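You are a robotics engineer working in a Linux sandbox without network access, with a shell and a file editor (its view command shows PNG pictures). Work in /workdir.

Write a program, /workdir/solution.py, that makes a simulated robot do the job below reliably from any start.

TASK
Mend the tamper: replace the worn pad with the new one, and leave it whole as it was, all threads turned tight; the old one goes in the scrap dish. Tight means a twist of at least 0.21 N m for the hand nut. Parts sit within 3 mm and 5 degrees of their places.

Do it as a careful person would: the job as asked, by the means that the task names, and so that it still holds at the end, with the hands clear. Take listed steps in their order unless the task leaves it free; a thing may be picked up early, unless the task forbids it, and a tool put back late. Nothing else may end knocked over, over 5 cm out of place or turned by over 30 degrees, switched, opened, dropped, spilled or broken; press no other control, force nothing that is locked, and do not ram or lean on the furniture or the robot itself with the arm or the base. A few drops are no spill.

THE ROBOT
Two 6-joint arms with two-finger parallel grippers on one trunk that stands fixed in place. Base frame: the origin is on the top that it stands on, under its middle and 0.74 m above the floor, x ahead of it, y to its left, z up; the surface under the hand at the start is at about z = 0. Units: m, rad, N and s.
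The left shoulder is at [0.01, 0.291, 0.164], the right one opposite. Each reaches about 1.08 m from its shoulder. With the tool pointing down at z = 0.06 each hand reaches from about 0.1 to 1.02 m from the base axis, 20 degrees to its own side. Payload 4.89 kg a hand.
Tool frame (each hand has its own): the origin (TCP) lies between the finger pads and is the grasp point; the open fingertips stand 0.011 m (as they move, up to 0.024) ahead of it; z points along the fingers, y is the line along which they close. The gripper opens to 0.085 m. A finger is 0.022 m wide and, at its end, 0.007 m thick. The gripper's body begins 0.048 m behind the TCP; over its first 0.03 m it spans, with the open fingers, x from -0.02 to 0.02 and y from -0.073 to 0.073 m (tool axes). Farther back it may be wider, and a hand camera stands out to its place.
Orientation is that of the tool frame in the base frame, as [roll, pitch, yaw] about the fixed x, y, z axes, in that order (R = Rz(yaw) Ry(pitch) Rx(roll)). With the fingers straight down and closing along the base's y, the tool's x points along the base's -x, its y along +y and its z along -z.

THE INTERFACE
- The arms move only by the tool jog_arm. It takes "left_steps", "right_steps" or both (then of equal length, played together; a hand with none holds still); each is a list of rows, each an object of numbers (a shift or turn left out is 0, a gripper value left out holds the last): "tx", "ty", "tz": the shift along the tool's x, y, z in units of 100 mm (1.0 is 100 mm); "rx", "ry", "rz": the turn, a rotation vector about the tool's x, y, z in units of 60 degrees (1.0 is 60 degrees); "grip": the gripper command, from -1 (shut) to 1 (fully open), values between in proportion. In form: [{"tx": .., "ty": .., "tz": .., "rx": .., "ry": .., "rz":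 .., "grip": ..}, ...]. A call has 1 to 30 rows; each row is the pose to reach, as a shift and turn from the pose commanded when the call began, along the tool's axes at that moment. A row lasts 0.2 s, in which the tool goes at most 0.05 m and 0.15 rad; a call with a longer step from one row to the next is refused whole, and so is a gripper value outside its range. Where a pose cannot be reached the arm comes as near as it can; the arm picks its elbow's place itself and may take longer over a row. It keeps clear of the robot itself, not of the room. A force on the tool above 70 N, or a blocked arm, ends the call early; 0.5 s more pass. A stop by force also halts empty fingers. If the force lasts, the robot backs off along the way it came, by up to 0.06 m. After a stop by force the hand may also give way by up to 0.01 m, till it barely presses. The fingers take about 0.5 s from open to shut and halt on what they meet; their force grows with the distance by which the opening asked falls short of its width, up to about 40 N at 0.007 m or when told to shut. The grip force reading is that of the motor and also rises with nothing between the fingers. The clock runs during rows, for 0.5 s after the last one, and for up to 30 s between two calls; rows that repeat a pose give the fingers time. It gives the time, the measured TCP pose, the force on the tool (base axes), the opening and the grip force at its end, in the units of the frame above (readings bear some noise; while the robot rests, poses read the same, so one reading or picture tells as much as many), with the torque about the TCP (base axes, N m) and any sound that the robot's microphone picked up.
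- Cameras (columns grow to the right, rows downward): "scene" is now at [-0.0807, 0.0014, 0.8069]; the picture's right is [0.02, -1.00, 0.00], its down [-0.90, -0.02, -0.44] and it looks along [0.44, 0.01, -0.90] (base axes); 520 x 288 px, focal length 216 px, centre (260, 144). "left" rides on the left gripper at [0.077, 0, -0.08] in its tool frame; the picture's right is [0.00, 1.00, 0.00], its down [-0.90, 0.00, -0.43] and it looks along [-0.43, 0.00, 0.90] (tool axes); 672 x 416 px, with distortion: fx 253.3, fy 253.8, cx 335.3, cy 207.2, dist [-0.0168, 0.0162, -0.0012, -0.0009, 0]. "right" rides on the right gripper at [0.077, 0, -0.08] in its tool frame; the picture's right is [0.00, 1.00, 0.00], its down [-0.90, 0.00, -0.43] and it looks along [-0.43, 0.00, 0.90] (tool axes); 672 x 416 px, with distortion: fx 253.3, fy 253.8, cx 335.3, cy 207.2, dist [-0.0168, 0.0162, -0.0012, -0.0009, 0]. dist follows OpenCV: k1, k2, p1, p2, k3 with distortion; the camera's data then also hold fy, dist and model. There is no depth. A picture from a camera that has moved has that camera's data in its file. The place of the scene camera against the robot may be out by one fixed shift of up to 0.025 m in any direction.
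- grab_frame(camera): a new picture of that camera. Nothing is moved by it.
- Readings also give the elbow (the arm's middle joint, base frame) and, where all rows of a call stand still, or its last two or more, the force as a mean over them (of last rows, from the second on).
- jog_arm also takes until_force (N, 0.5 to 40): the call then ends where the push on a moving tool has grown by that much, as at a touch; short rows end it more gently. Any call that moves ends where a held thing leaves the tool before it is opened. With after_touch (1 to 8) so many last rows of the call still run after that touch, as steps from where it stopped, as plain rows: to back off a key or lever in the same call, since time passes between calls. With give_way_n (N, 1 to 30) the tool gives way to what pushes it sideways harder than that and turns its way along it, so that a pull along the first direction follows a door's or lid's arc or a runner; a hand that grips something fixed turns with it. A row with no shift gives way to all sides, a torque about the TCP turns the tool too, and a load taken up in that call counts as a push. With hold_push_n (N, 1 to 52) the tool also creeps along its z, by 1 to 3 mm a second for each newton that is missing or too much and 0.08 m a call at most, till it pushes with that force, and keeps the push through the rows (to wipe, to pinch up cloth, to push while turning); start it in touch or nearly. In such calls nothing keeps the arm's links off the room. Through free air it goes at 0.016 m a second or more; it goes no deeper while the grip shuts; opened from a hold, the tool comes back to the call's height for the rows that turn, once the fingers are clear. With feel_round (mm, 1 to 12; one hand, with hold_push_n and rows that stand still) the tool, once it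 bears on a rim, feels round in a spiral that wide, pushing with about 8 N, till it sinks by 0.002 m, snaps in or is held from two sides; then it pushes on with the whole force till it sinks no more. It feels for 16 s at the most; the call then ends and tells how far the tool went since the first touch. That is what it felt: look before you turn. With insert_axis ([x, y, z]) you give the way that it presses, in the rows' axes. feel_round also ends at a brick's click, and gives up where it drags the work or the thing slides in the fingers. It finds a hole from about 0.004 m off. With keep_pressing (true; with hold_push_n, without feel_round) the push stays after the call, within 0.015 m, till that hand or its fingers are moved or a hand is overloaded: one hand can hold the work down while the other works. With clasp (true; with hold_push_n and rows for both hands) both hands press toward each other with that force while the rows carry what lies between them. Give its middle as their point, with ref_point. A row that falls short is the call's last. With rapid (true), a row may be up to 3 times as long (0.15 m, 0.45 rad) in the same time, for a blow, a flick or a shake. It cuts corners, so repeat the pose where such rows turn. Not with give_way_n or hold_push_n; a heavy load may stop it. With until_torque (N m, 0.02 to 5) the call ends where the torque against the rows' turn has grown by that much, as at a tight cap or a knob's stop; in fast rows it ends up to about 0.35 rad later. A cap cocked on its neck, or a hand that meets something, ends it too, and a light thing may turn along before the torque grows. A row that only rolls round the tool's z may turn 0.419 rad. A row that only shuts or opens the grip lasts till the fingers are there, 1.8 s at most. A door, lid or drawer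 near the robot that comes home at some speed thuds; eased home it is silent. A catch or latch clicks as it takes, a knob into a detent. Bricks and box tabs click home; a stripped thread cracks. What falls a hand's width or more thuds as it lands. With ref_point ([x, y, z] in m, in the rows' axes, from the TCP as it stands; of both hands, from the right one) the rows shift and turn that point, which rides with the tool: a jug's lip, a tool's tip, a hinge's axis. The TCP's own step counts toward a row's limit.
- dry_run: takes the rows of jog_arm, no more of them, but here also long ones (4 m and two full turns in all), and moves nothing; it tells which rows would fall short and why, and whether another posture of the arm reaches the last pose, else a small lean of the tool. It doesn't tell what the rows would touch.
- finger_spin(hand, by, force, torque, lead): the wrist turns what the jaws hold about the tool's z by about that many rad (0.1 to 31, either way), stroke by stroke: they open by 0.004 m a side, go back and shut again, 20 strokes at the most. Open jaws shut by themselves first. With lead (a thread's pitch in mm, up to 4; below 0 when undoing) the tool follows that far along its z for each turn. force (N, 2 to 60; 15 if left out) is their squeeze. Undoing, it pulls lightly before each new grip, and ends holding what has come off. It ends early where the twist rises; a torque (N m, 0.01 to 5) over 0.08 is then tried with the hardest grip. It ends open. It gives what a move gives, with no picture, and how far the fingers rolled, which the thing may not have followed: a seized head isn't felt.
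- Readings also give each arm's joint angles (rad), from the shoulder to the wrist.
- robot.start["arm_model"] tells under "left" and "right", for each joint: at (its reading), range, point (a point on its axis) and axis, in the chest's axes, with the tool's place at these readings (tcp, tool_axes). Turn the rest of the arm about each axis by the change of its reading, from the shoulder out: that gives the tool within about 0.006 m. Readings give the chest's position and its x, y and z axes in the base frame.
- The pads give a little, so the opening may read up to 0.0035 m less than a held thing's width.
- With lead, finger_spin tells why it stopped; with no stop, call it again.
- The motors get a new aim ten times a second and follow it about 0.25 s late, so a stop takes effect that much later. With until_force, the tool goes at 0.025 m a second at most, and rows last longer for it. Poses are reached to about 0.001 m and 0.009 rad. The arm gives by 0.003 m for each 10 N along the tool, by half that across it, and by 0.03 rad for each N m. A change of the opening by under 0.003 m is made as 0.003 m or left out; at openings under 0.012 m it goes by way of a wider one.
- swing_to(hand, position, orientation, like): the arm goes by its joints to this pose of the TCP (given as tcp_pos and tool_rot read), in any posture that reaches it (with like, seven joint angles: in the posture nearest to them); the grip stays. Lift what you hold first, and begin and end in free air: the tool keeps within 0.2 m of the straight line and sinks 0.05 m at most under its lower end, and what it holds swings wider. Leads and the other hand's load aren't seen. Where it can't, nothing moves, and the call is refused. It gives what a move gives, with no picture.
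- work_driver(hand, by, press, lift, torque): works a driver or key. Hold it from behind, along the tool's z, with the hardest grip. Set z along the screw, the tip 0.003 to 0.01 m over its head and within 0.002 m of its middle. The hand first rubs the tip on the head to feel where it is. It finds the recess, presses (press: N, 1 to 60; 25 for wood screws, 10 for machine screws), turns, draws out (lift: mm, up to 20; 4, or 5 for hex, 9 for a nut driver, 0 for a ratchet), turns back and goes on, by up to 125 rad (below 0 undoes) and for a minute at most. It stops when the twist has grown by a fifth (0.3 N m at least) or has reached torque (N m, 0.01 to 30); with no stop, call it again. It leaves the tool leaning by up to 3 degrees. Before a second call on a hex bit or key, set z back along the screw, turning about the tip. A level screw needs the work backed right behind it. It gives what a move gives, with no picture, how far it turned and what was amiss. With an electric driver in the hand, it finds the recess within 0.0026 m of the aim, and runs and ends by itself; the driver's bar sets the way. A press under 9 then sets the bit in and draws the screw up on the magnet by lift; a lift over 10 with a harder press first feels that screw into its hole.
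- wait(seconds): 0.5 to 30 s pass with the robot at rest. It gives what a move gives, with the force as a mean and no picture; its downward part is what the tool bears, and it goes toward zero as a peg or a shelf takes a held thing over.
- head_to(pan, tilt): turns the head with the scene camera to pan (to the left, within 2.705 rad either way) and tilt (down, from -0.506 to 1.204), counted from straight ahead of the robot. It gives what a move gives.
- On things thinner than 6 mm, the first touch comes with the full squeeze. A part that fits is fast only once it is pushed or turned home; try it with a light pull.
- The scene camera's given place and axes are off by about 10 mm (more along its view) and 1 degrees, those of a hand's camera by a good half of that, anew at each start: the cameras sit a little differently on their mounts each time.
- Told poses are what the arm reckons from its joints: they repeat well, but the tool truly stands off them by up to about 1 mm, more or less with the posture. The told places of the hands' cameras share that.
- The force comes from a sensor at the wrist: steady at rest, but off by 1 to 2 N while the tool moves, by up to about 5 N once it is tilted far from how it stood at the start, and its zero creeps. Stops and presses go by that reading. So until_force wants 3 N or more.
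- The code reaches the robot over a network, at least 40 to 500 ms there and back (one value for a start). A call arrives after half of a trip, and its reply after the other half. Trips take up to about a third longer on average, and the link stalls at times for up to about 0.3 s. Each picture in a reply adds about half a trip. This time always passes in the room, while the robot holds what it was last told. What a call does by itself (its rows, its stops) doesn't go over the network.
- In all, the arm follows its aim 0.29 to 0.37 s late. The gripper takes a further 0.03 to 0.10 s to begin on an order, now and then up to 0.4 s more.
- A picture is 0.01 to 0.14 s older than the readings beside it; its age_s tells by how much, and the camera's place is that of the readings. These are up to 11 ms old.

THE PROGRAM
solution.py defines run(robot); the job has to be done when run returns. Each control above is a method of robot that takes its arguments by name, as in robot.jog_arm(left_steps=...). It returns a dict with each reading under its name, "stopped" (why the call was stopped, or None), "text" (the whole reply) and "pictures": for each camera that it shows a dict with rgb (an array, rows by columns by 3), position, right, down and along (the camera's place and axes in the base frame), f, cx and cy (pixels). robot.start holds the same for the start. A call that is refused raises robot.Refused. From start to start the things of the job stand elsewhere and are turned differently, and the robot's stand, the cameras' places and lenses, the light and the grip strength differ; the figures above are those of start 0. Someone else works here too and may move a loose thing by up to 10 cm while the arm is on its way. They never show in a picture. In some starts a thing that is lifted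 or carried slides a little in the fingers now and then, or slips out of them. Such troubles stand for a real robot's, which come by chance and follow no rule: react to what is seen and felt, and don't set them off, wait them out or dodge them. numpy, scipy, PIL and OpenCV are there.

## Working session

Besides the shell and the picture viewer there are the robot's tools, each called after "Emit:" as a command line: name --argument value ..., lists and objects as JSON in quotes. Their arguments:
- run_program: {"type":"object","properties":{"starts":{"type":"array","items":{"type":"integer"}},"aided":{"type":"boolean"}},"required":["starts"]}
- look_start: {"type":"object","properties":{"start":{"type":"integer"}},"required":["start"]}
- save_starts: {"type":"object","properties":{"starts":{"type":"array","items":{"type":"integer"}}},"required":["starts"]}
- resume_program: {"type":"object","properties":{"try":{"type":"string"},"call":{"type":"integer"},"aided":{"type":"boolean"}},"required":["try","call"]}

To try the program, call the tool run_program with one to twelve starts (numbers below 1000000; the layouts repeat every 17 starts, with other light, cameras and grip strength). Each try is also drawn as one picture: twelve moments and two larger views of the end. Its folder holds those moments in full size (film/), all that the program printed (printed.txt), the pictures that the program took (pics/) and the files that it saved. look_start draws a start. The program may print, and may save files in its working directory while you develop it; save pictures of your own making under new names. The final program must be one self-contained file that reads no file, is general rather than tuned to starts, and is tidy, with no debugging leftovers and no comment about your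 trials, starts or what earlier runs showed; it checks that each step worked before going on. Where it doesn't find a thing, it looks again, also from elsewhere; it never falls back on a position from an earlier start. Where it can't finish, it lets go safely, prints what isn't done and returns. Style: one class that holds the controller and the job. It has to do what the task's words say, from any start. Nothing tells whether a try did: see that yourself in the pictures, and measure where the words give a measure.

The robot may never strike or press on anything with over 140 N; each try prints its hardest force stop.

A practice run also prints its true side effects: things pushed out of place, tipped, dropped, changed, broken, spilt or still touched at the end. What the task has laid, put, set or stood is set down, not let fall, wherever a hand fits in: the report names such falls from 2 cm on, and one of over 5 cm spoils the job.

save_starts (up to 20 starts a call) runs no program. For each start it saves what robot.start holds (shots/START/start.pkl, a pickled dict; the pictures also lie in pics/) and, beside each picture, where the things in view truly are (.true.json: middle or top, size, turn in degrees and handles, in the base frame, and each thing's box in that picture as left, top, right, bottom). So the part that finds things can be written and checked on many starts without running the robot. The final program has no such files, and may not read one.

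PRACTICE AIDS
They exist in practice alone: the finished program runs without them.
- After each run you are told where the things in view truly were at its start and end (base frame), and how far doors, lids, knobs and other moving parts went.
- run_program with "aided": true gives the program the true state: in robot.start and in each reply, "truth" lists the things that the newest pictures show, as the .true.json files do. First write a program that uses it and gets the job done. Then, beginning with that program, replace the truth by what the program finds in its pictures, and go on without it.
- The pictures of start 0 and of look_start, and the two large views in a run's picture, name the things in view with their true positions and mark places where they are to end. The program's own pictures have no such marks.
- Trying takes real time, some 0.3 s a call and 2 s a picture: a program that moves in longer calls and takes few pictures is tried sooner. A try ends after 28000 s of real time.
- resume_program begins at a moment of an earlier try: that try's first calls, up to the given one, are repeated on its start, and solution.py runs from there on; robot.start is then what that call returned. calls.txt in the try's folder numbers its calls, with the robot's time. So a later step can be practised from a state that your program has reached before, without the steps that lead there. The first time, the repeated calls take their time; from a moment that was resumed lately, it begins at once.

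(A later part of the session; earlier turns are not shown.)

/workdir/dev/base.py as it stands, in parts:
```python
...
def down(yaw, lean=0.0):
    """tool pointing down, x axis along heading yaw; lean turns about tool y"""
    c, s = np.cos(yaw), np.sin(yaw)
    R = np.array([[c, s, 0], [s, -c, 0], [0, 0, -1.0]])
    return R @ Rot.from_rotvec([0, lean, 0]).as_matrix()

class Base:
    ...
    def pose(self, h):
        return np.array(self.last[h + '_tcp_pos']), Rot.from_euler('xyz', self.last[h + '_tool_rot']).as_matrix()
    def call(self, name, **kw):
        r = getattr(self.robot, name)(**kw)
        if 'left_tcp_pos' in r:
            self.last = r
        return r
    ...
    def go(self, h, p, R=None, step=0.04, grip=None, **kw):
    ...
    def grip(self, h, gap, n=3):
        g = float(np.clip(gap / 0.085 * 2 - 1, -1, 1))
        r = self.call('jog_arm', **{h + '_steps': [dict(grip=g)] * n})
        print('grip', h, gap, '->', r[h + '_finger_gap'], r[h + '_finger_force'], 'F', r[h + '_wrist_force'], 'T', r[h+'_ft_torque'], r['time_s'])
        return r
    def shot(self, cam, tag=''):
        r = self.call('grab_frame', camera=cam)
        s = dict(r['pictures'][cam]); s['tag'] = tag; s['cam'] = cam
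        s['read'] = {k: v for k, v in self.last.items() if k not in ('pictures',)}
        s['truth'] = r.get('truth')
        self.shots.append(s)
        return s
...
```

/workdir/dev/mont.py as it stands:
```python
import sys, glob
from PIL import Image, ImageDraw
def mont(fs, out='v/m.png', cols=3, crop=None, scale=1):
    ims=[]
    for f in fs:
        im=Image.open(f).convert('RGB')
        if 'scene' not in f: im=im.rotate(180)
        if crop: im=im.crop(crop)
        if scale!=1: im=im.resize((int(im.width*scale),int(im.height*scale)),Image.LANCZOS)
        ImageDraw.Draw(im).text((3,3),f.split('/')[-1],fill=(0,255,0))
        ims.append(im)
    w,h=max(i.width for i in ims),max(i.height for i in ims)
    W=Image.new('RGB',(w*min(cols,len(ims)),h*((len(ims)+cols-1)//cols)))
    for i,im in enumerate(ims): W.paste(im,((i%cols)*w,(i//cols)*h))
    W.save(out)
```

```bash
cd /workdir; for d in $(ls -d runs/* | tail -3); do echo $d; head -3 $d/printed.txt; ls -la --time-style=full-iso $d/solution.py $d/printed.txt; done; cut -c1-900 $d/printed.txt
```

```text
runs/005_start0
wall 1798439433.641654
wait 5.1 3.6
go left [0.35 0.2  0.36] err [-0.4 -0.2  0.1] F [-0.1, 0.6, 0.5] T [-0.1, -0.03, -0.01] gap 0.0852 0.2 stop None t 5.6
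-rw-r--r-- 1 agent agent 1606 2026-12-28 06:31:03.165545677 +0000 runs/005_start0/printed.txt
-rw-r--r-- 1 agent agent 4193 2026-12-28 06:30:32.546454907 +0000 runs/005_start0/solution.py
runs/005_start1
wall 1798439433.8318202
wait 5.0 3.5
go left [0.35 0.2  0.36] err [-0.4 -0.4 -0.2] F [0.0, 0.4, -0.1] T [-0.05, 0.04, -0.01] gap 0.0853 0.1 stop None t 5.4
-rw-r--r-- 1 agent agent 1602 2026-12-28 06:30:58.991845122 +0000 runs/005_start1/printed.txt
-rw-r--r-- 1 agent agent 4193 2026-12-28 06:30:32.967205428 +0000 runs/005_start1/solution.py
runs/005_start2
wall 1798439433.768432
wait 5.0 3.7
go left [0.35 0.2  0.36] err [-0.4  0.2  0.3] F [0.4, -0.2, -0.3] T [0.05, 0.06, 0.01] gap 0.0852 0.1 stop None t 5.6
-rw-r--r-- 1 agent agent 1606 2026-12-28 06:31:04.888530720 +0000 runs/005_start2/printed.txt
-rw-r--r-- 1 agent agent 4193 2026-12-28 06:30:32.770457207 +0000 runs/005_start2/solution.py
wall 1798439433.768432
wait 5.0 3.7
go left [0.35 0.2  0.36] err [-0.4  0.2  0.3] F [0.4, -0.2, -0.3] T [0.05, 0.06, 0.01] gap 0.0852 0.1 stop None t 5.6
go 7.8 5.6
shot 10.1 5.6
scene 11.5 5.6
roll 14.5 8.3
[0.271, -0.363, 0.0, 1.827, 1.463, 1.569, -1.808] [-3.14, 0.002, 1.063] [1.222, -4.712]
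roll+tz 17.5 10.2
[0.271, -0.365, 0.0, 1.831, 1.466, 1.571, 0.276] [-3.141, 0.002, -3.137] [0.3501, 0.2002, 0.3602] 0.0852 None
rapid refused row 1 steps farther than a row can; nothing moved
rapid2 20.9 12.4
[0.271, -0.361, 0.0, 1.826, 1.461, 1.571, 2.471] [3.14, 0.003, -0.942] [0.3501, 0.2002, 0.3607] 0.0852 None
grip 23.5 13.9
[0.271, -0.361, 0.0, 1.826, 1.461, 1.571, 2.468] [3.14, 0.003, -0.946] [0.3503, 0.2003, 0.361] 0.0423 None
grip2 25.4 15.2
[0.271, -0.361, 0.0, 1.826, 1.461, 1.571, 2.468] [3.14, 0.003, -0.946] [0.3503, 0.2003, 0.361] 0.0343 None
grip3 27.5 16.6
[0.271, -0.361, 0.0, 1.826, 1.461, 1.571, 2.468] [3.14, 0.003, -0.946] [0.3503, 0.2003, 0.361] 0.0 None
still 29.3 17.6
[0.271, -0.361, 0.0, 1.826, 1.461, 1.571, 2.468] [3.14, 0.003, -0.946] [0.3503, 0.2003, 0.361] 0.0 None
dry 30.5 17.6
{'stopped': None, 'text': 'left hand would fall short: row 3 (row 3: joint 6 at its end (1 is at the shoulder); short by 0.001 m and 0.436 rad; another posture of the arm reaches the last pose)', 'left hand would fall short': 'row 3 (row 3: joint 6 at its end (1 is at the shoulder); short by 0.001 m and 0.436 rad; another posture of the arm reaches the last pose)', 'pictures': {}}
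dry 31.1 17.6
{'stopped': None, 'text': 'every row is in reach', 'every row is in reach': '', 'pictures': {}}
```

```bash
cd /workdir
cat dev/base.py > solution.py; cat >> solution.py <<'EOF'

def dry(b, h, poses):
    p0, R0 = b.pose(h)
    rows = []
    for p, a in poses:
        d = R0.T @ (np.asarray(p) - p0) * 10
        rows.append(dict(tx=float(d[0]), ty=float(d[1]), tz=float(d[2]), rz=float(-a / (np.pi / 3))))
    r = b.robot.dry_run(**{h + '_steps': rows})
    return r['text']

def run(robot):
    b = Base(robot)
    out = open('log.txt', 'w')
    def log(*a): print(*a, file=out)
    b.go('right', [0.5, -0.5, 0.42], down(np.pi))
    b.go('left', [0.35, 0.1, 0.36], down(np.pi))
    for tgt, hd in (([0.3, 0.1, 0.2], 2.6), ([0.2, -0.1, 0.2], 3.5), ([0.3, 0.3, 0.2], 2.0)):
        for k in range(4):
            b.go('left', np.array(tgt), down(hd))
            p, R = b.pose('left')
            log('conv', k, np.round((p - tgt) * 1000, 2), np.round(Rot.from_matrix(R @ down(hd).T).as_rotvec() * 1000, 1), b.last['left_joint angles'])
    for k in range(8):
        r = b.call('jog_arm', left_steps=[dict(tx=0.003 if k < 4 else -0.003)]); log('tx .3mm', r['left_tcp_pos'], r['left_tool_rot'])
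    for k in range(8):
        r = b.call('jog_arm', left_steps=[dict(rz=0.002 if k < 4 else -0.002)]); log('rz .002', r['left_tcp_pos'], r['left_tool_rot'])
    b.go('left', [0.35, 0.2, 0.30], down(np.pi))
    for name, pts in (('own base', [(0.06 + r * np.cos(a), 0.42 + r * np.sin(a)) for a in (0, -0.8) for r in (0.14, 0.17, 0.2, 0.23, 0.26)]),
                      ('mast', [(0.1, 0), (0.128, 0.018), (0.16, 0), (0.168, -0.065), (0.12, -0.1), (0.1, 0.15), (0.05, 0.15), (0.15, -0.2), (0.25, -0.35), (0.25, -0.25)])):
        for x, y in pts:
            for z in (0.03, 0.13):
                log('L', name, round(x, 3), round(y, 3), z, dry(b, 'left', [((x, y, 0.25), 0), ((x, y, z), 0)])[:260])
    for x, y in ((0.128, 0.018), (0.168, -0.065), (0.2, -0.09)):
        for sg in (1, -1):
            log('roll', x, y, sg, dry(b, 'left', [((x, y, 0.25), 0), ((x, y, 0.128), 0)] + [((x, y, 0.128), sg * 0.4 * k) for k in range(1, 12)])[:500])
    for park in ([0.5, 0.5, 0.42], [0.3, 0.75, 0.45]):
        b.go('left', park, down(np.pi))
        b.go('right', [0.35, -0.1, 0.30], down(np.pi))
        for x, y in ((0.138, 0.306), (0.2, 0.447), (0.195, 0.409), (0.222, 0.291), (0.128, 0.018)):
            for a in (0, 1.57, 3.14):
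                log('R', park, x, y, a, dry(b, 'right', [((x, y, 0.12), a), ((x, y, 0.05), a)])[:260])
        b.shot('scene')
        b.go('right', [0.5, -0.5, 0.42], down(np.pi))
    c = np.array([0.267, 0.028, 0]); yaw = np.radians(-120)
    u = np.array([np.cos(yaw), np.sin(yaw), 0]); v = np.array([-u[1], u[0], 0]); Z = np.array([0, 0, 1.0])
    head = np.arctan2(-v[1], -v[0]); n = c - 0.135 * u
    b.go('left', n + 0.3 * Z, down(head)); b.go('left', n + 0.16 * Z, down(head)); b.grip('left', 0.045)
    b.go('left', n + 0.128 * Z, down(head), step=0.01); b.grip('left', 0.0)
    for k in range(5):
        r = b.call('jog_arm', left_steps=[dict(tx=0.01)] * 3); log('push', r['left_tcp_pos'], r['left_wrist_force'], r['left_ft_torque'])
    b.grip('left', 0.045); b.go('left', n + 0.2 * Z, down(head)); s = b.shot('left')
    log([(t['name'], t['centre'], t['yaw']) for t in s['truth'] if t['name'] in ('hand nut', 'setting plate')])
    out.close()
EOF
sed -i 's/^        print(.go., h/        if 0: print("go", h/; s/^        print(.grip., h/        if 0: print("grip", h/' solution.py
```

```text
(no output)
```

Emit:
run_program --starts '[0]' --aided true

```text
start 0: the program ran to its end; ended at 92 s after 128 calls; force stops 0; side effects: none; picture: runs/006_start0/film.png
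truly, at the start (base frame, m): setting plate middle [0.267, 0.028, 0.059], turned -120.0 degrees; pad middle [0.309, 0.101, 0.046], turned -120.0 degrees; pad middle [0.281, 0.052, 0.046], turned -120.0 degrees; pad middle [0.138, 0.306, 0.031], turned 80.0 degrees; pad middle [0.226, -0.045, 0.046], turned -120.0 degrees; guide bar middle [0.267, 0.028, 0.058], turned -120.0 degrees; top bar middle [0.267, 0.028, 0.095], turned -120.0 degrees; spacer middle [0.334, 0.145, 0.076], turned -120.0 degrees; hand nut middle [0.334, 0.145, 0.11], turned -120.0 degrees; hand nut middle [0.2, -0.09, 0.11], turned -120.0 degrees; worn pad middle [0.254, 0.003, 0.046], turned -120.0 degrees; scrap dish top [0.259, -0.265, 0.004], turned -112.0 degrees; tamper leaflet middle [0.562, 0.147, 0.133], turned -104.0 degrees; scrap dish middle [0.259, -0.265, 0.013], turned -112.0 degrees
truly, at the end (base frame, m): setting plate middle [0.267, 0.028, 0.059], turned -120.0 degrees; pad middle [0.309, 0.101, 0.046], turned -120.0 degrees; pad middle [0.281, 0.052, 0.046], turned -120.0 degrees; pad middle [0.138, 0.306, 0.031], turned 80.0 degrees; pad middle [0.226, -0.045, 0.046], turned -120.0 degrees; guide bar middle [0.267, 0.028, 0.058], turned -120.0 degrees; top bar middle [0.267, 0.028, 0.095], turned -120.0 degrees; spacer middle [0.334, 0.145, 0.076], turned -120.0 degrees; spacer middle [0.2, -0.089, 0.076], turned -120.0 degrees; hand nut middle [0.334, 0.145, 0.11], turned -119.0 degrees; hand nut middle [0.2, -0.089, 0.11], turned -120.0 degrees; worn pad middle [0.253, 0.004, 0.046], turned -120.0 degrees; scrap dish top [0.259, -0.265, 0.004], turned -112.0 degrees; tamper leaflet middle [0.562, 0.147, 0.133], turned -104.0 degrees
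```

```bash
cd /workdir; d=$(ls -d runs/* | tail -1); sed 's/hand would fall short//; s/another posture of the arm reaches the last pose/ALT/; s/(1 is at the shoulder)//g' $d/log.txt | cut -c1-230
```

```text
conv 0 [-0.1  0.2  0.1] [-0.5  6.1  1. ] [0.583, -0.213, 0.0, 2.14, 1.922, 1.567, 0.042]
conv 1 [0.  0.1 0.2] [-2.1 -2.3  3. ] [0.586, -0.216, 0.0, 2.145, 1.93, 1.571, 0.045]
conv 2 [-0.1  0.2  0.2] [-2.1 -2.3  3. ] [0.586, -0.216, 0.0, 2.145, 1.93, 1.571, 0.045]
conv 3 [-0.1 -0.9  0.3] [ 7.9 -3.6 -6. ] [0.593, -0.209, 0.0, 2.138, 1.925, 1.58, 0.044]
conv 0 [0.1 0.1 0.4] [-3.4  7.3 -2.8] [1.052, 0.133, 0.0, 1.812, 1.943, 1.562, 1.408]
conv 1 [0.  0.1 0.2] [-0.8 -2.4  8.2] [1.058, 0.133, 0.0, 1.812, 1.948, 1.573, 1.422]
conv 2 [ 0.2 -0.1 -0.9] [-0.8 -2.4 -1.8] [1.058, 0.133, 0.0, 1.813, 1.95, 1.573, 1.414]
conv 3 [0.  0.2 0.3] [-0.8 -2.4 -1.8] [1.058, 0.133, 0.0, 1.812, 1.948, 1.573, 1.414]
conv 0 [ 0.5 -0.3  1.5] [ 3.1  7.6 -3. ] [-0.054, -0.635, 0.0, 2.365, 1.723, 1.574, -1.199]
conv 1 [ 0.1 -0.3  0.3] [ 6.  -1.2 -2. ] [-0.052, -0.639, 0.0, 2.37, 1.733, 1.576, -1.196]
conv 2 [ 0.3  0.  -0.5] [-2.6 -1.6  7. ] [-0.063, -0.642, 0.0, 2.375, 1.733, 1.567, -1.196]
conv 3 [0.3 1.1 0.4] [-3.8 -1.3 -2. ] [-0.066, -0.646, 0.0, 2.374, 1.73, 1.567, -1.21]
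tx .3mm [0.2995, 0.301, 0.2003] [3.142, 0.004, 1.998]
tx .3mm [0.2995, 0.301, 0.2004] [3.142, 0.004, 1.998]
tx .3mm [0.2995, 0.301, 0.2004] [3.142, 0.004, 1.998]
tx .3mm [0.2994, 0.3018, 0.2004] [3.142, 0.004, 1.998]
tx .3mm [0.2993, 0.301, 0.2004] [3.142, 0.004, 1.998]
tx .3mm [0.2993, 0.301, 0.2003] [3.142, 0.004, 1.998]
tx .3mm [0.2993, 0.301, 0.2003] [3.142, 0.004, 1.998]
tx .3mm [0.2993, 0.301, 0.2003] [3.142, 0.004, 1.998]
rz .002 [0.2993, 0.301, 0.2003] [3.142, 0.004, 1.998]
rz .002 [0.2993, 0.301, 0.2003] [-3.141, 0.004, 1.99]
rz .002 [0.2993, 0.301, 0.2003] [-3.141, 0.004, 1.99]
rz .002 [0.2993, 0.301, 0.2003] [-3.141, 0.004, 1.99]
rz .002 [0.2993, 0.301, 0.2003] [-3.141, 0.004, 1.99]
rz .002 [0.2993, 0.301, 0.2003] [-3.141, 0.004, 1.99]
rz .002 [0.2993, 0.301, 0.2003] [-3.141, 0.004, 1.99]
rz .002 [0.2992, 0.301, 0.2002] [-3.141, 0.004, 1.999]
L own base 0.2 0.42 0.03 left : row 1, 2 (row 1: the arm would meet the robot's body; short by 0.048 m and 0.0 rad; no clear posture reaches the last pose from here; it does with the tool turned by [0.0, 0.524, 0.0] rad about the 
L own base 0.2 0.42 0.13 left : row 1, 2 (row 1: the arm would meet the robot's body; short by 0.048 m and 0.0 rad; no clear posture reaches the last pose from here; it does with the tool turned by [0.0, 0.524, 0.0] rad about the 
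L own base 0.23 0.42 0.03 left : row 1, 2 (row 1: the arm would meet the robot's body; short by 0.028 m and 0.0 rad; no clear posture reaches the last pose from here; it does with the tool turned by [0.0, 0.262, 0.0] rad about the
L own base 0.23 0.42 0.13 left : row 1, 2 (row 1: the arm would meet the robot's body; short by 0.028 m and 0.0 rad; no clear posture reaches the last pose from here; it does with the tool turned by [0.0, 0.262, 0.0] rad about the
L own base 0.26 0.42 0.03 left : row 2 (row 2: the arm would meet the robot's body; short by 0.211 m and 0.0 rad; no clear posture reaches the last pose from here; it does with the tool turned by [-0.192, 0.192, 0.0] rad about the
L own base 0.26 0.42 0.13 left : row 2 (row 2: the arm would meet the robot's body; short by 0.11 m and 0.0 rad; no clear posture reaches the last pose from here; it does with the tool turned by [-0.192, 0.192, 0.0] rad about the 
L own base 0.29 0.42 0.03 left : row 2 (row 2: the arm would meet the robot's body; short by 0.018 m and 0.0 rad; no clear posture reaches the last pose from here; it does with the tool turned by [-0.262, 0.0, 0.0] rad about the b
L own base 0.29 0.42 0.13 every row is in reach
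L own base 0.32 0.42 0.03 every row is in reach
L own base 0.32 0.42 0.13 every row is in reach
L own base 0.158 0.32 0.03 left : row 2 (row 2: the arm would meet the robot's body; short by 0.22 m and 0.0 rad; no clear posture reaches the last pose from here)
L own base 0.158 0.32 0.13 left : row 2 (row 2: the arm would meet the robot's body; short by 0.12 m and 0.0 rad; no clear posture reaches the last pose from here; it does with the tool turned by [0.367, 0.367, 0.0] rad about the 
L own base 0.178 0.298 0.03 left : row 2 (row 2: the arm would meet the robot's body; short by 0.133 m and 0.0 rad; no clear posture reaches the last pose from here; it does with the tool turned by [0.367, 0.367, 0.0] rad about th
L own base 0.178 0.298 0.13 left : row 2 (row 2: the arm would meet the robot's body; short by 0.032 m and 0.0 rad; no clear posture reaches the last pose from here; it does with the tool turned by [0.0, 0.262, 0.0] rad about the 
L own base 0.199 0.277 0.03 left : row 2 (row 2: the arm would meet the robot's body; short by 0.11 m and 0.0 rad; no clear posture reaches the last pose from here; it does with the tool turned by [0.192, 0.192, 0.0] rad about the
L own base 0.199 0.277 0.13 left : row 2 (row 2: the arm would meet the robot's body; short by 0.01 m and 0.0 rad; no clear posture reaches the last pose from here; it does with the tool turned by [0.0, 0.262, 0.0] rad about the b
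L own base 0.22 0.255 0.03 left : row 2 (row 2: the arm would meet the robot's body; short by 0.018 m and 0.0 rad; no clear posture reaches the last pose from here; it does with the tool turned by [0.0, 0.262, 0.0] rad about the b
L own base 0.22 0.255 0.13 every row is in reach
L own base 0.241 0.233 0.03 every row is in reach
L own base 0.241 0.233 0.13 every row is in reach
L mast 0.1 0 0.03 left : row 2 (row 2: the arm would meet the robot's body; short by 0.034 m and 0.0 rad; no clear posture reaches the last pose from here; it does with the tool turned by [-0.192, 0.192, 0.0] rad about the base ax
L mast 0.1 0 0.13 every row is in reach
L mast 0.128 0.018 0.03 every row is in reach
L mast 0.128 0.018 0.13 every row is in reach
L mast 0.16 0 0.03 every row is in reach
L mast 0.16 0 0.13 every row is in reach
L mast 0.168 -0.065 0.03 every row is in reach
L mast 0.168 -0.065 0.13 every row is in reach
L mast 0.12 -0.1 0.03 every row is in reach
L mast 0.12 -0.1 0.13 every row is in reach
L mast 0.1 0.15 0.03 every row is in reach
L mast 0.1 0.15 0.13 every row is in reach
L mast 0.05 0.15 0.03 every row is in reach
L mast 0.05 0.15 0.13 every row is in reach
L mast 0.15 -0.2 0.03 left : row 1, 2 (row 1: the arm would meet the other arm; short by 0.045 m and 0.0 rad; no clear posture reaches the last pose from here)
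L mast 0.15 -0.2 0.13 left : row 1, 2 (row 1: the arm would meet the other arm; short by 0.045 m and 0.0 rad; no clear posture reaches the last pose from here)
L mast 0.25 -0.35 0.03 left : row 2 (row 2: the arm would meet the other arm; short by 0.151 m and 0.0 rad; no clear posture reaches the last pose from here; it does with the tool turned by [0.0, 0.524, 0.0] rad about the base axe
L mast 0.25 -0.35 0.13 left : row 2 (row 2: the arm would meet the other arm; short by 0.051 m and 0.0 rad; no clear posture reaches the last pose from here; it does with the tool turned by [0.0, 0.262, 0.0] rad about the base axe
L mast 0.25 -0.25 0.03 left : row 2 (row 2: the arm would meet the other arm; short by 0.166 m and 0.0 rad; no clear posture reaches the last pose from here; it does with the tool turned by [-0.524, 0.0, 0.0] rad about the base ax
L mast 0.25 -0.25 0.13 left : row 2 (row 2: the arm would meet the other arm; short by 0.066 m and 0.0 rad; no clear posture reaches the last pose from here; it does with the tool turned by [-0.524, 0.0, 0.0] rad about the base ax
roll 0.128 0.018 1 left : row 8, 9, 10, 11, 12, 13 (row 8: joint 6 at its end ; short by 0.001 m and 0.401 rad; ALT)
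roll 0.128 0.018 -1 left : row 13 (row 13: joint 6 at its end ; short by 0.001 m and 0.279 rad; ALT)
roll 0.168 -0.065 1 left : row 8, 9, 10, 11, 12, 13 (row 8: joint 6 at its end ; short by 0.002 m and 0.401 rad; ALT)
roll 0.168 -0.065 -1 left : row 13 (row 13: joint 6 at its end ; short by 0.001 m and 0.262 rad; ALT)
roll 0.2 -0.09 1 left : row 8, 9, 10, 11, 12, 13 (row 8: joint 6 at its end ; short by 0.001 m and 0.384 rad; ALT)
roll 0.2 -0.09 -1 left : row 13 (row 13: joint 6 at its end ; short by 0.002 m and 0.297 rad; ALT)
R [0.5, 0.5, 0.42] 0.138 0.306 0 right : row 1, 2 (row 1: the arm would meet the other arm; short by 0.152 m and 0.0 rad; no clear posture reaches the last pose from here)
R [0.5, 0.5, 0.42] 0.138 0.306 1.57 right : row 1, 2 (row 1: the arm would meet the other arm; short by 0.169 m and 0.541 rad; no clear posture reaches the last pose from here)
R [0.5, 0.5, 0.42] 0.138 0.306 3.14 right : row 1, 2 (row 1: the arm would meet the other arm; short by 0.138 m and 0.873 rad; no clear posture reaches the last pose from here)
R [0.5, 0.5, 0.42] 0.2 0.447 0 right : row 1, 2 (row 1: the arm would meet the other arm; short by 0.22 m and 0.0 rad; no clear posture reaches the last pose from here)
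R [0.5, 0.5, 0.42] 0.2 0.447 1.57 right : row 1, 2 (row 1: the arm would meet the other arm; short by 0.237 m and 0.628 rad; no clear posture reaches the last pose from here)
R [0.5, 0.5, 0.42] 0.2 0.447 3.14 right : row 1, 2 (row 1: the arm would meet the other arm; short by 0.202 m and 1.065 rad; no clear posture reaches the last pose from here; it does with the tool turned by [0.367, 0.367, 0.0] rad
R [0.5, 0.5, 0.42] 0.195 0.409 0 right : row 1, 2 (row 1: the arm would meet the other arm; short by 0.196 m and 0.0 rad; no clear posture reaches the last pose from here)
R [0.5, 0.5, 0.42] 0.195 0.409 1.57 right : row 1, 2 (row 1: the arm would meet the other arm; short by 0.215 m and 0.593 rad; no clear posture reaches the last pose from here)
R [0.5, 0.5, 0.42] 0.195 0.409 3.14 right : row 1, 2 (row 1: the arm would meet the other arm; short by 0.159 m and 0.89 rad; no clear posture reaches the last pose from here; it does with the tool turned by [0.0, 0.262, 0.0] rad 
R [0.5, 0.5, 0.42] 0.222 0.291 0 right : row 1, 2 (row 1: the arm would meet the other arm; short by 0.09 m and 0.0 rad; no clear posture reaches the last pose from here)
R [0.5, 0.5, 0.42] 0.222 0.291 1.57 right : row 1, 2 (row 1: the arm would meet the other arm; short by 0.099 m and 0.349 rad; no clear posture reaches the last pose from here)
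R [0.5, 0.5, 0.42] 0.222 0.291 3.14 right : row 1, 2 (row 1: the arm would meet the other arm; short by 0.063 m and 0.436 rad; no clear posture reaches the last pose from here; it does with the tool turned by [0.0, 0.524, 0.0] rad
R [0.5, 0.5, 0.42] 0.128 0.018 0 every row is in reach
R [0.5, 0.5, 0.42] 0.128 0.018 1.57 every row is in reach
R [0.5, 0.5, 0.42] 0.128 0.018 3.14 every row is in reach
R [0.3, 0.75, 0.45] 0.138 0.306 0 right : row 1, 2 (row 1: the arm would meet the other arm; short by 0.12 m and 0.0 rad; no clear posture reaches the last pose from here)
R [0.3, 0.75, 0.45] 0.138 0.306 1.57 right : row 1, 2 (row 1: the arm would meet the other arm; short by 0.091 m and 0.279 rad; no clear posture reaches the last pose from here; it does with the tool turned by [0.367, -0.367, 0.0]
R [0.3, 0.75, 0.45] 0.138 0.306 3.14 right : row 1, 2 (row 1: the arm would meet the other arm; short by 0.103 m and 0.663 rad; no clear posture reaches the last pose from here)
R [0.3, 0.75, 0.45] 0.2 0.447 0 right : row 1, 2 (row 1: the arm would meet the other arm; short by 0.237 m and 0.0 rad; no clear posture reaches the last pose from here)
R [0.3, 0.75, 0.45] 0.2 0.447 1.57 right : row 1, 2 (row 1: the arm would meet the other arm; short by 0.237 m and 0.628 rad; no clear posture reaches the last pose from here)
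R [0.3, 0.75, 0.45] 0.2 0.447 3.14 right : row 1, 2 (row 1: the arm would meet the other arm; short by 0.237 m and 1.257 rad; no clear posture reaches the last pose from here)
R [0.3, 0.75, 0.45] 0.195 0.409 0 right : row 1, 2 (row 1: the arm would meet the other arm; short by 0.205 m and 0.0 rad; no clear posture reaches the last pose from here)
R [0.3, 0.75, 0.45] 0.195 0.409 1.57 right : row 1, 2 (row 1: the arm would meet the other arm; short by 0.195 m and 0.541 rad; no clear posture reaches the last pose from here)
R [0.3, 0.75, 0.45] 0.195 0.409 3.14 right : row 1, 2 (row 1: the arm would meet the other arm; short by 0.194 m and 1.082 rad; no clear posture reaches the last pose from here)
R [0.3, 0.75, 0.45] 0.222 0.291 0 right : row 1, 2 (row 1: the arm would meet the other arm; short by 0.083 m and 0.0 rad; no clear posture reaches the last pose from here)
R [0.3, 0.75, 0.45] 0.222 0.291 1.57 right : row 1, 2 (row 1: the arm would meet the other arm; short by 0.06 m and 0.209 rad; no clear posture reaches the last pose from here; it does with the tool turned by [0.367, 0.367, 0.0] r
R [0.3, 0.75, 0.45] 0.222 0.291 3.14 right : row 1, 2 (row 1: the arm would meet the other arm; short by 0.058 m and 0.401 rad; no clear posture reaches the last pose from here)
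R [0.3, 0.75, 0.45] 0.128 0.018 0 every row is in reach
R [0.3, 0.75, 0.45] 0.128 0.018 1.57 every row is in reach
R [0.3, 0.75, 0.45] 0.128 0.018 3.14 every row is in reach
push [0.3344, 0.145, 0.1278] [-2.3, -0.9, 1.1] [0.04, -0.21, 0.14]
push [0.3344, 0.145, 0.1277] [1.9, -4.9, 0.5] [0.14, -0.25, -0.08]
push [0.3343, 0.1451, 0.1277] [4.7, -4.5, 0.8] [0.18, -0.39, -0.05]
push [0.3342, 0.1452, 0.1278] [8.3, -7.7, 0.8] [-0.03, -0.24, -0.13]
push [0.3339, 0.1454, 0.1278] [9.0, -6.3, 0.8] [-0.53, 0.03, 0.02]
[('setting plate', [0.267, 0.028, 0.059], -120.0), ('hand nut', [0.334, 0.145, 0.11], -119.0), ('hand nut', [0.2, -0.089, 0.11], -120.0)]
```

```bash
cd /workdir
cat > dev/vis0.py <<'EOF'
import numpy as np, cv2, pickle
from scipy.spatial.transform import Rotation as Rot
from scipy.ndimage import map_coordinates
from scipy.optimize import least_squares

def ring(r, z, x=0.0, y=0.0, n=48):
    a = np.arange(n) * 2 * np.pi / n
    return np.c_[x + r * np.cos(a), y + r * np.sin(a), np.full(n, z)]
def cyl(r, z0, z1, x=0.0, y=0.0): return np.r_[ring(r, z0, x, y), ring(r, z1, x, y)]
def box(a, b, z0, z1): return np.array([[i * a / 2, j * b / 2, z] for i in (-1, 1) for j in (-1, 1) for z in (z0, z1)])
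def prep(s):
    rgb = s['rgb'].astype(np.float32)
    m = rgb.mean(2); sat = rgb.max(2) - rgb.min(2)
    ok = (m > 50) & (m < 200) & (sat < 0.3 * m)
    w = np.median(rgb[ok], 0)
    rgb = rgb / w
    r, g, b = rgb[..., 0], rgb[..., 1], rgb[..., 2]
    s['ch'] = dict(red=r - g, yellow=(r + g) / 2 - b, blue=b - r, light=(r + g + b) / 3)
    s['R'] = np.c_[s['right'], s['down'], s['along']]
    return s
def campose(s, cal):
    R = s['R']
    return s['position'] + R @ cal[:3], R @ Rot.from_rotvec(cal[3:6]).as_matrix()
def project(s, X, cal):
    p, R = campose(s, cal)
    c = (X - p) @ R
    x, y = c[:, 0] / c[:, 2], c[:, 1] / c[:, 2]
    k1, k2, p1, p2, k3 = s.get('dist', np.zeros(5))
    r2 = x * x + y * y
    k = 1 + r2 * (k1 + r2 * (k2 + r2 * k3))
    return np.c_[s['f'] * (x * k + 2 * p1 * x * y + p2 * (r2 + 2 * x * x)) + s['cx'], s.get('fy', s['f']) * (y * k + p1 * (r2 + 2 * y * y) + 2 * p2 * x * y) + s['cy']]
def samples(s, P, R, t, cal, spacing=2.0):
    X = P @ R.T + t
    p, C = campose(s, cal); c = (X - p) @ C
    uv = (c[:, :2] / c[:, 2:] * s['f']).astype(np.float32)
    h = cv2.convexHull(uv, returnPoints=False).ravel(); h2 = np.roll(h, -1)
    L = np.linalg.norm(uv[h2] - uv[h], axis=1); cum = np.r_[0, np.cumsum(L)]
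    n = int(np.clip(cum[-1] / spacing, 12, 300))
    d = (np.arange(n) + .5) * cum[-1] / n
    i = np.searchsorted(cum, d) - 1; f = ((d - cum[i]) / L[i])[:, None]
    a, b = P[h[i]], P[h2[i]]
    Q = a + f * (b - a)
    q = project(s, Q @ R.T + t, cal); e = project(s, (Q + 1e-3 * (b - a)) @ R.T + t, cal) - q
    nrm = np.c_[e[:, 1], -e[:, 0]]; nrm /= np.linalg.norm(nrm, axis=1)[:, None]
    return Q, q, nrm
def edges(img, q, nrm, reach, sign, floor):
    d = np.arange(-reach - 1, reach + 1.01, 0.25)
    P = q[:, None] + d[None, :, None] * nrm[:, None]
    v = sign * map_coordinates(img, [P[..., 1], P[..., 0]], order=1, cval=np.nan)
    g = np.nan_to_num(v[:, :-6] - v[:, 6:], nan=-9)
    g = (g[:, :-2] + g[:, 1:-1] + g[:, 2:]) / 3; dd = d[4:-4]
    j = g.argmax(1); k = np.arange(len(q)); jj = np.clip(j, 1, len(dd) - 2)
    a, b, c = g[k, jj - 1], g[k, jj], g[k, jj + 1]
    off = dd[jj] + 0.25 * 0.5 * (a - c) / np.minimum(a - 2 * b + c, -1e-9)
    ok = (j == jj) & (b > floor) & (g.min(1) > -8)
    return off, ok, b
def rz(a): return Rot.from_euler('z', a).as_matrix()
EOF
cat > dev/t1.py <<'EOF'
import sys; sys.path.insert(0,'dev')
from vis0 import *
S=[prep(s) for s in pickle.load(open('runs/003_start0/shots.pkl','rb'))][:8]
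# params: cal(6), x,y,yaw, knurl r, z0, hole r, ztop, du, dv (pixel)
def outl(p):
    O=[]
    for u in (-.135,.135):
        O.append((cyl(p[9],p[10],.119,u),'red',1,.15))
        O.append((ring(p[11],.119,u),'red',-1,.15))
    return O
p=np.r_[np.zeros(6),.267,.028,np.radians(-120),.015,.108,.0045]
for reach in (14,8,4,2,2,2):
    D=[]
    for si,s in enumerate(S):
        for oi,(P,ch,sg,fl) in enumerate(outl(p)):
            if oi%2 and reach>2: continue
            Q,q,n=samples(s,P,rz(p[8]),np.r_[p[6:8],0],p[:6])
            off,ok,b=edges(s['ch'][ch],q,n,reach,sg,fl)
            if ok.sum()>5: D.append((si,oi,Q[ok],q[ok]+off[ok,None]*n[ok],n[ok],p.copy()))
    def res(x,split=False):
        out=[]
        for si,oi,Q,q,n,p0 in D:
            u=(-.135,.135)[oi//2]; Q=Q.copy(); k=9 if oi%2==0 else 11
            Q[:,0]=(Q[:,0]-u)*x[k]/p0[k]+u; Q[:,1]*=x[k]/p0[k]
            if oi%2==0: Q[:,2]=.119+(Q[:,2]-.119)*(x[10]-.119)/(p0[10]-.119)
            out.append(((project(S[si],Q@rz(x[8]).T+np.r_[x[6:8],0],x[:6])-q)*n).sum(1))
        return out if split else np.concatenate(out+[x[:3]/.005,x[3:6]/.01,[(x[11]-.0045)*100]])
    p=least_squares(res,p,loss='cauchy',f_scale=reach/4,x_scale=1e-3).x
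    print(reach,np.round(p*1000,2),np.degrees(p[8]),np.median(abs(res(p))))
for d,r in zip(D,res(p,True)):
    A=d[4]; sh=np.linalg.lstsq(np.c_[A,np.ones(len(A))],r,rcond=None)[0]
    print(d[0],d[1],len(r),np.round(sh,2),round(r.std(),2))
EOF
python3 dev/t1.py
```

```text
14 [-1.21000e+00 -7.10000e-01  9.00000e-02  1.35000e+00  4.90000e+00
  3.51000e+00  2.66880e+02  2.89100e+01 -2.09018e+03  1.48400e+01
  1.08710e+02  4.50000e+00] -119.75854043503037 0.2846877920687985
8 [-9.90000e-01 -9.20000e-01  8.00000e-02  8.40000e-01  5.11000e+00
  3.33000e+00  2.66890e+02  2.91900e+01 -2.09016e+03  1.48500e+01
  1.08620e+02  4.50000e+00] -119.75717363017262 0.2825113740108995
4 [-9.3000e-01 -9.1000e-01  9.0000e-02  8.0000e-01  5.2200e+00  3.2300e+00
  2.6694e+02  2.9250e+01 -2.0901e+03  1.4840e+01  1.0862e+02  4.5000e+00] -119.75391180312181 0.27446378655472237
2 [-1.15000e+00 -5.80000e-01  1.40000e-01  1.33000e+00  5.14000e+00
  3.32000e+00  2.67040e+02  2.89200e+01 -2.09013e+03  1.48500e+01
  1.08730e+02  3.84000e+00] -119.75586680048615 0.23521930189598964
2 [-1.20000e+00 -5.70000e-01  1.30000e-01  1.34000e+00  5.18000e+00
  3.35000e+00  2.67030e+02  2.88900e+01 -2.09017e+03  1.48500e+01
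  1.08740e+02  3.82000e+00] -119.75803213796158 0.23322467332542995
2 [-1.20000e+00 -5.70000e-01  1.30000e-01  1.35000e+00  5.18000e+00
  3.36000e+00  2.67030e+02  2.88800e+01 -2.09018e+03  1.48600e+01
  1.08750e+02  3.82000e+00] -119.75824706237492 0.2328660192483992
0 0 39 [0.27 0.   0.07] 0.31
0 1 12 [0.38 0.37 0.  ] 0.4
0 2 36 [-0.13 -0.32  0.33] 0.22
0 3 12 [-0.05 -0.04 -0.1 ] 0.09
1 0 84 [-0.32 -0.11  0.03] 0.32
1 1 19 [-0.34 -0.17 -0.05] 0.3
2 0 94 [ 0.06 -0.   -0.06] 0.29
2 1 20 [0.13 0.31 0.17] 0.41
2 2 88 [-0.17  0.1   0.03] 0.34
2 3 20 [ 0.23  0.04 -0.1 ] 0.31
3 2 84 [ 0.53 -0.23 -0.03] 0.47
3 3 19 [ 0.48 -0.15  0.02] 0.46
4 0 63 [-0.03 -0.05  0.07] 0.2
4 1 13 [-0.01 -0.    0.05] 0.07
4 2 58 [0.24 0.18 0.1 ] 0.37
4 3 13 [0.18 0.18 0.03] 0.22
5 0 69 [-0.44  0.39 -0.09] 0.52
5 1 14 [-0.29  0.36 -0.15] 0.32
5 2 65 [ 0.03  0.3  -0.3 ] 0.36
5 3 14 [ 0.03  0.31 -0.05] 0.42
6 0 72 [ 0.12 -0.35 -0.25] 0.46
7 2 80 [-0.28 -0.52 -0.38] 0.6
```

```bash
cd /workdir; cat > dev/base.py <<'EOF'
import pickle, time
import numpy as np
from scipy.spatial.transform import Rotation as Rot
Z = np.array([0, 0, 1.0]); MM = 0.001; DEG = np.pi / 360

def down(yaw, lean=0.0):
    c, s = np.cos(yaw), np.sin(yaw)
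    R = np.array([[c, s, 0], [s, -c, 0], [0, 0, -1.0]])
    return R @ Rot.from_rotvec([0, lean, 0]).as_matrix()
def wrap(a): return (a + np.pi) % (2 * np.pi) - np.pi

class Base:
    def __init__(self, robot):
        self.robot = robot
        self.last = robot.start
        self.shots = []
        self.out = open('log.txt', 'w'); self.n = 0
    def log(self, *a): print(*a, file=self.out, flush=True)
    def pose(self, h):
        return np.array(self.last[h + '_tcp_pos']), Rot.from_euler('xyz', self.last[h + '_tool_rot']).as_matrix()
    def call(self, name, **kw):
        r = getattr(self.robot, name)(**kw); self.n += 1
        if 'left_tcp_pos' in r:
            self.last = r
        return r
    def show(self, h, tag):
        r = self.last
        self.log(self.n, r['time_s'], tag, r[h + '_tcp_pos'], r[h + '_tool_rot'], 'F', r[h + '_wrist_force'], 'T', r[h + '_ft_torque'], r[h + '_finger_gap'], r[h + '_finger_force'], r['stopped'] or '')
    def jog(self, h, rows, tag='jog', **kw):
        r = self.call('jog_arm', **{h + '_steps': [{k: float(v) for k, v in w.items()} for w in rows]}, **kw)
        if tag: self.show(h, tag)
        return r
    def rows(self, h, p, R, step=0.04, turn=0.13):
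        p0, _ = self.pose(h)
        e0 = np.round(np.array(self.last[h + '_tool_rot']) / DEG) * DEG
        R0 = Rot.from_euler('xyz', e0).as_matrix()
        R = R0 if R is None else Rot.from_euler('xyz', np.round(Rot.from_matrix(R).as_euler('xyz') / DEG) * DEG).as_matrix()
        d = R0.T @ (np.round((np.asarray(p) - p0) / MM) * MM)
        w = Rot.from_matrix(R0.T @ R).as_rotvec()
        n = int(np.ceil(max(np.linalg.norm(d) / step, np.linalg.norm(w) / turn) - 1e-6))
        return [dict(zip(('tx', 'ty', 'tz', 'rx', 'ry', 'rz'), np.r_[d * 10, w / (np.pi / 3)] * i / n)) for i in range(1, n + 1)]
    def go(self, h, p, R=None, step=0.04, fix=0, **kw):
        while True:
            rows = self.rows(h, p, R, step=step)
            if not rows: return self.last
            r = self.jog(h, rows[:30], 'go %s' % np.round(p, 4), **kw)
            if r['stopped']: return r
            if len(rows) <= 30:
                if fix == 0: return r
                fix -= 1
    def grip(self, h, gap):
        return self.jog(h, [dict(grip=np.clip(gap / 0.085 * 2 - 1, -1, 1))], 'grip %.3f' % gap)
    def shot(self, cam, tag=''):
        r = self.call('grab_frame', camera=cam)
        s = dict(r['pictures'][cam]); s['tag'] = tag; s['cam'] = cam
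        s['read'] = {k: v for k, v in self.last.items() if k not in ('pictures',)}
        s['truth'] = r.get('truth')
        self.shots.append(s)
        self.log(self.n, 'shot', len(self.shots) - 1, tag)
        return s
    def truth(self, s, *names):
        self.log('   ', [(t['name'], t['centre'], t['yaw'], t['tilt']) for t in s['truth'] if t['name'] in names and 'centre' in t])
    def dump(self):
        pickle.dump(self.shots, open('shots.pkl', 'wb'))
    def roll(self, h, a, dz=0.0, grip=None, per=0.415, tag='roll', **kw):
        n = int(np.ceil(abs(a) / per))
        rows = ([dict(grip=grip / 0.085 * 2 - 1)] if grip is not None else []) + [dict(rz=a * i / n / (np.pi / 3), tz=-dz * 10 * i / n) for i in range(1, n + 1)]
        return self.jog(h, rows, tag, **kw)

c = np.array([0.2671, 0.0284, 0]); yaw = np.radians(-119.8)
u = np.array([np.cos(yaw), np.sin(yaw), 0]); v = np.array([-u[1], u[0], 0])
across = np.arctan2(-v[1], -v[0])
EOF
cat dev/base.py > solution.py; cat >> solution.py <<'EOF'

def run(robot):
    b = Base(robot); h = 'left'
    b.go('right', [0.5, -0.5, 0.42], down(np.pi))
    b.go(h, [0.35, 0.1, 0.36], down(np.pi))
    spots = {-1: np.array([0.33, 0.30, 0]), 1: np.array([0.10, 0.13, 0])}
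    for sg in (-1, 1):
        n = c + sg * 0.135 * u
        b.go(h, n + 0.17 * Z, down(across), fix=1); b.grip(h, 0.042)
        q = b.last['left_joint angles'][6]
        b.roll(h, q + 2.9)
        b.go(h, n + 0.128 * Z, None, fix=2)
        b.grip(h, 0)
        if sg < 0:
            for k in range(8): b.jog(h, [dict(rz=-0.05 / (np.pi / 3))] * 3, 'break')
        else:
            b.roll(h, -0.4, per=0.1)
        first = True
        for k in range(12):
            a = 5.3 if first else 5.7
            b.roll(h, -a, dz=a / 2 / np.pi * 0.00125, grip=None if first else 0.0, tag='undo'); first = False
            if k >= 5:
                b.jog(h, [dict(tz=-0.02)] * 3, 'pull')
                if b.last['left_mean force'][2] > -2.5: break
                b.jog(h, [dict(tz=0.02)], 'unpull')
            b.roll(h, 5.7, grip=0.040, tag='back')
        b.truth(b.shot(h, 'nut off'), 'hand nut')
        p, R = b.pose(h)
        b.go(h, p + 0.04 * Z, None)
        b.roll(h, b.last['left_joint angles'][6])
        b.go(h, p + 0.04 * Z, down(np.pi)); b.shot(h, 'nut above stud')
        b.go(h, spots[sg] + 0.17 * Z, down(np.pi)); b.go(h, spots[sg] + 0.04 * Z, down(np.pi))
        b.go(h, spots[sg] + 0.015 * Z, None, until_force=3); b.grip(h, 0.05)
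        b.go(h, spots[sg] + 0.07 * Z, None); b.truth(b.shot(h, 'nut on table'), 'hand nut')
        b.go(h, spots[sg] + 0.17 * Z, None)
    b.dump()
EOF
```

```text
(no output)
```

Emit:
run_program --starts '[0]' --aided true

```text
start 0: the program ran to its end; ended at 180 s after 80 calls; force stops 0; side effects: none; picture: runs/007_start0/film.png
truly, at the start (base frame, m): setting plate middle [0.267, 0.028, 0.059], turned -120.0 degrees; pad middle [0.309, 0.101, 0.046], turned -120.0 degrees; pad middle [0.281, 0.052, 0.046], turned -120.0 degrees; pad middle [0.138, 0.306, 0.031], turned 80.0 degrees; pad middle [0.226, -0.045, 0.046], turned -120.0 degrees; guide bar middle [0.267, 0.028, 0.058], turned -120.0 degrees; top bar middle [0.267, 0.028, 0.095], turned -120.0 degrees; spacer middle [0.334, 0.145, 0.076], turned -120.0 degrees; hand nut middle [0.334, 0.145, 0.11], turned -120.0 degrees; hand nut middle [0.2, -0.09, 0.11], turned -120.0 degrees; worn pad middle [0.254, 0.003, 0.046], turned -120.0 degrees; scrap dish top [0.259, -0.265, 0.004], turned -112.0 degrees; tamper leaflet middle [0.562, 0.147, 0.133], turned -104.0 degrees; scrap dish middle [0.259, -0.265, 0.013], turned -112.0 degrees
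truly, at the end (base frame, m): setting plate middle [0.267, 0.028, 0.059], turned -120.0 degrees; pad middle [0.309, 0.101, 0.046], turned -120.0 degrees; pad middle [0.281, 0.052, 0.046], turned -120.0 degrees; pad middle [0.138, 0.306, 0.031], turned 80.0 degrees; pad middle [0.225, -0.045, 0.046], turned -120.0 degrees; guide bar middle [0.267, 0.028, 0.058], turned -120.0 degrees; top bar middle [0.267, 0.028, 0.095], turned -120.0 degrees; hand nut middle [0.331, 0.3, 0.009], turned -128.0 degrees; hand nut middle [0.1, 0.129, 0.009], turned -94.0 degrees; worn pad middle [0.253, 0.004, 0.046], turned -120.0 degrees; scrap dish top [0.259, -0.265, 0.004], turned -112.0 degrees
```

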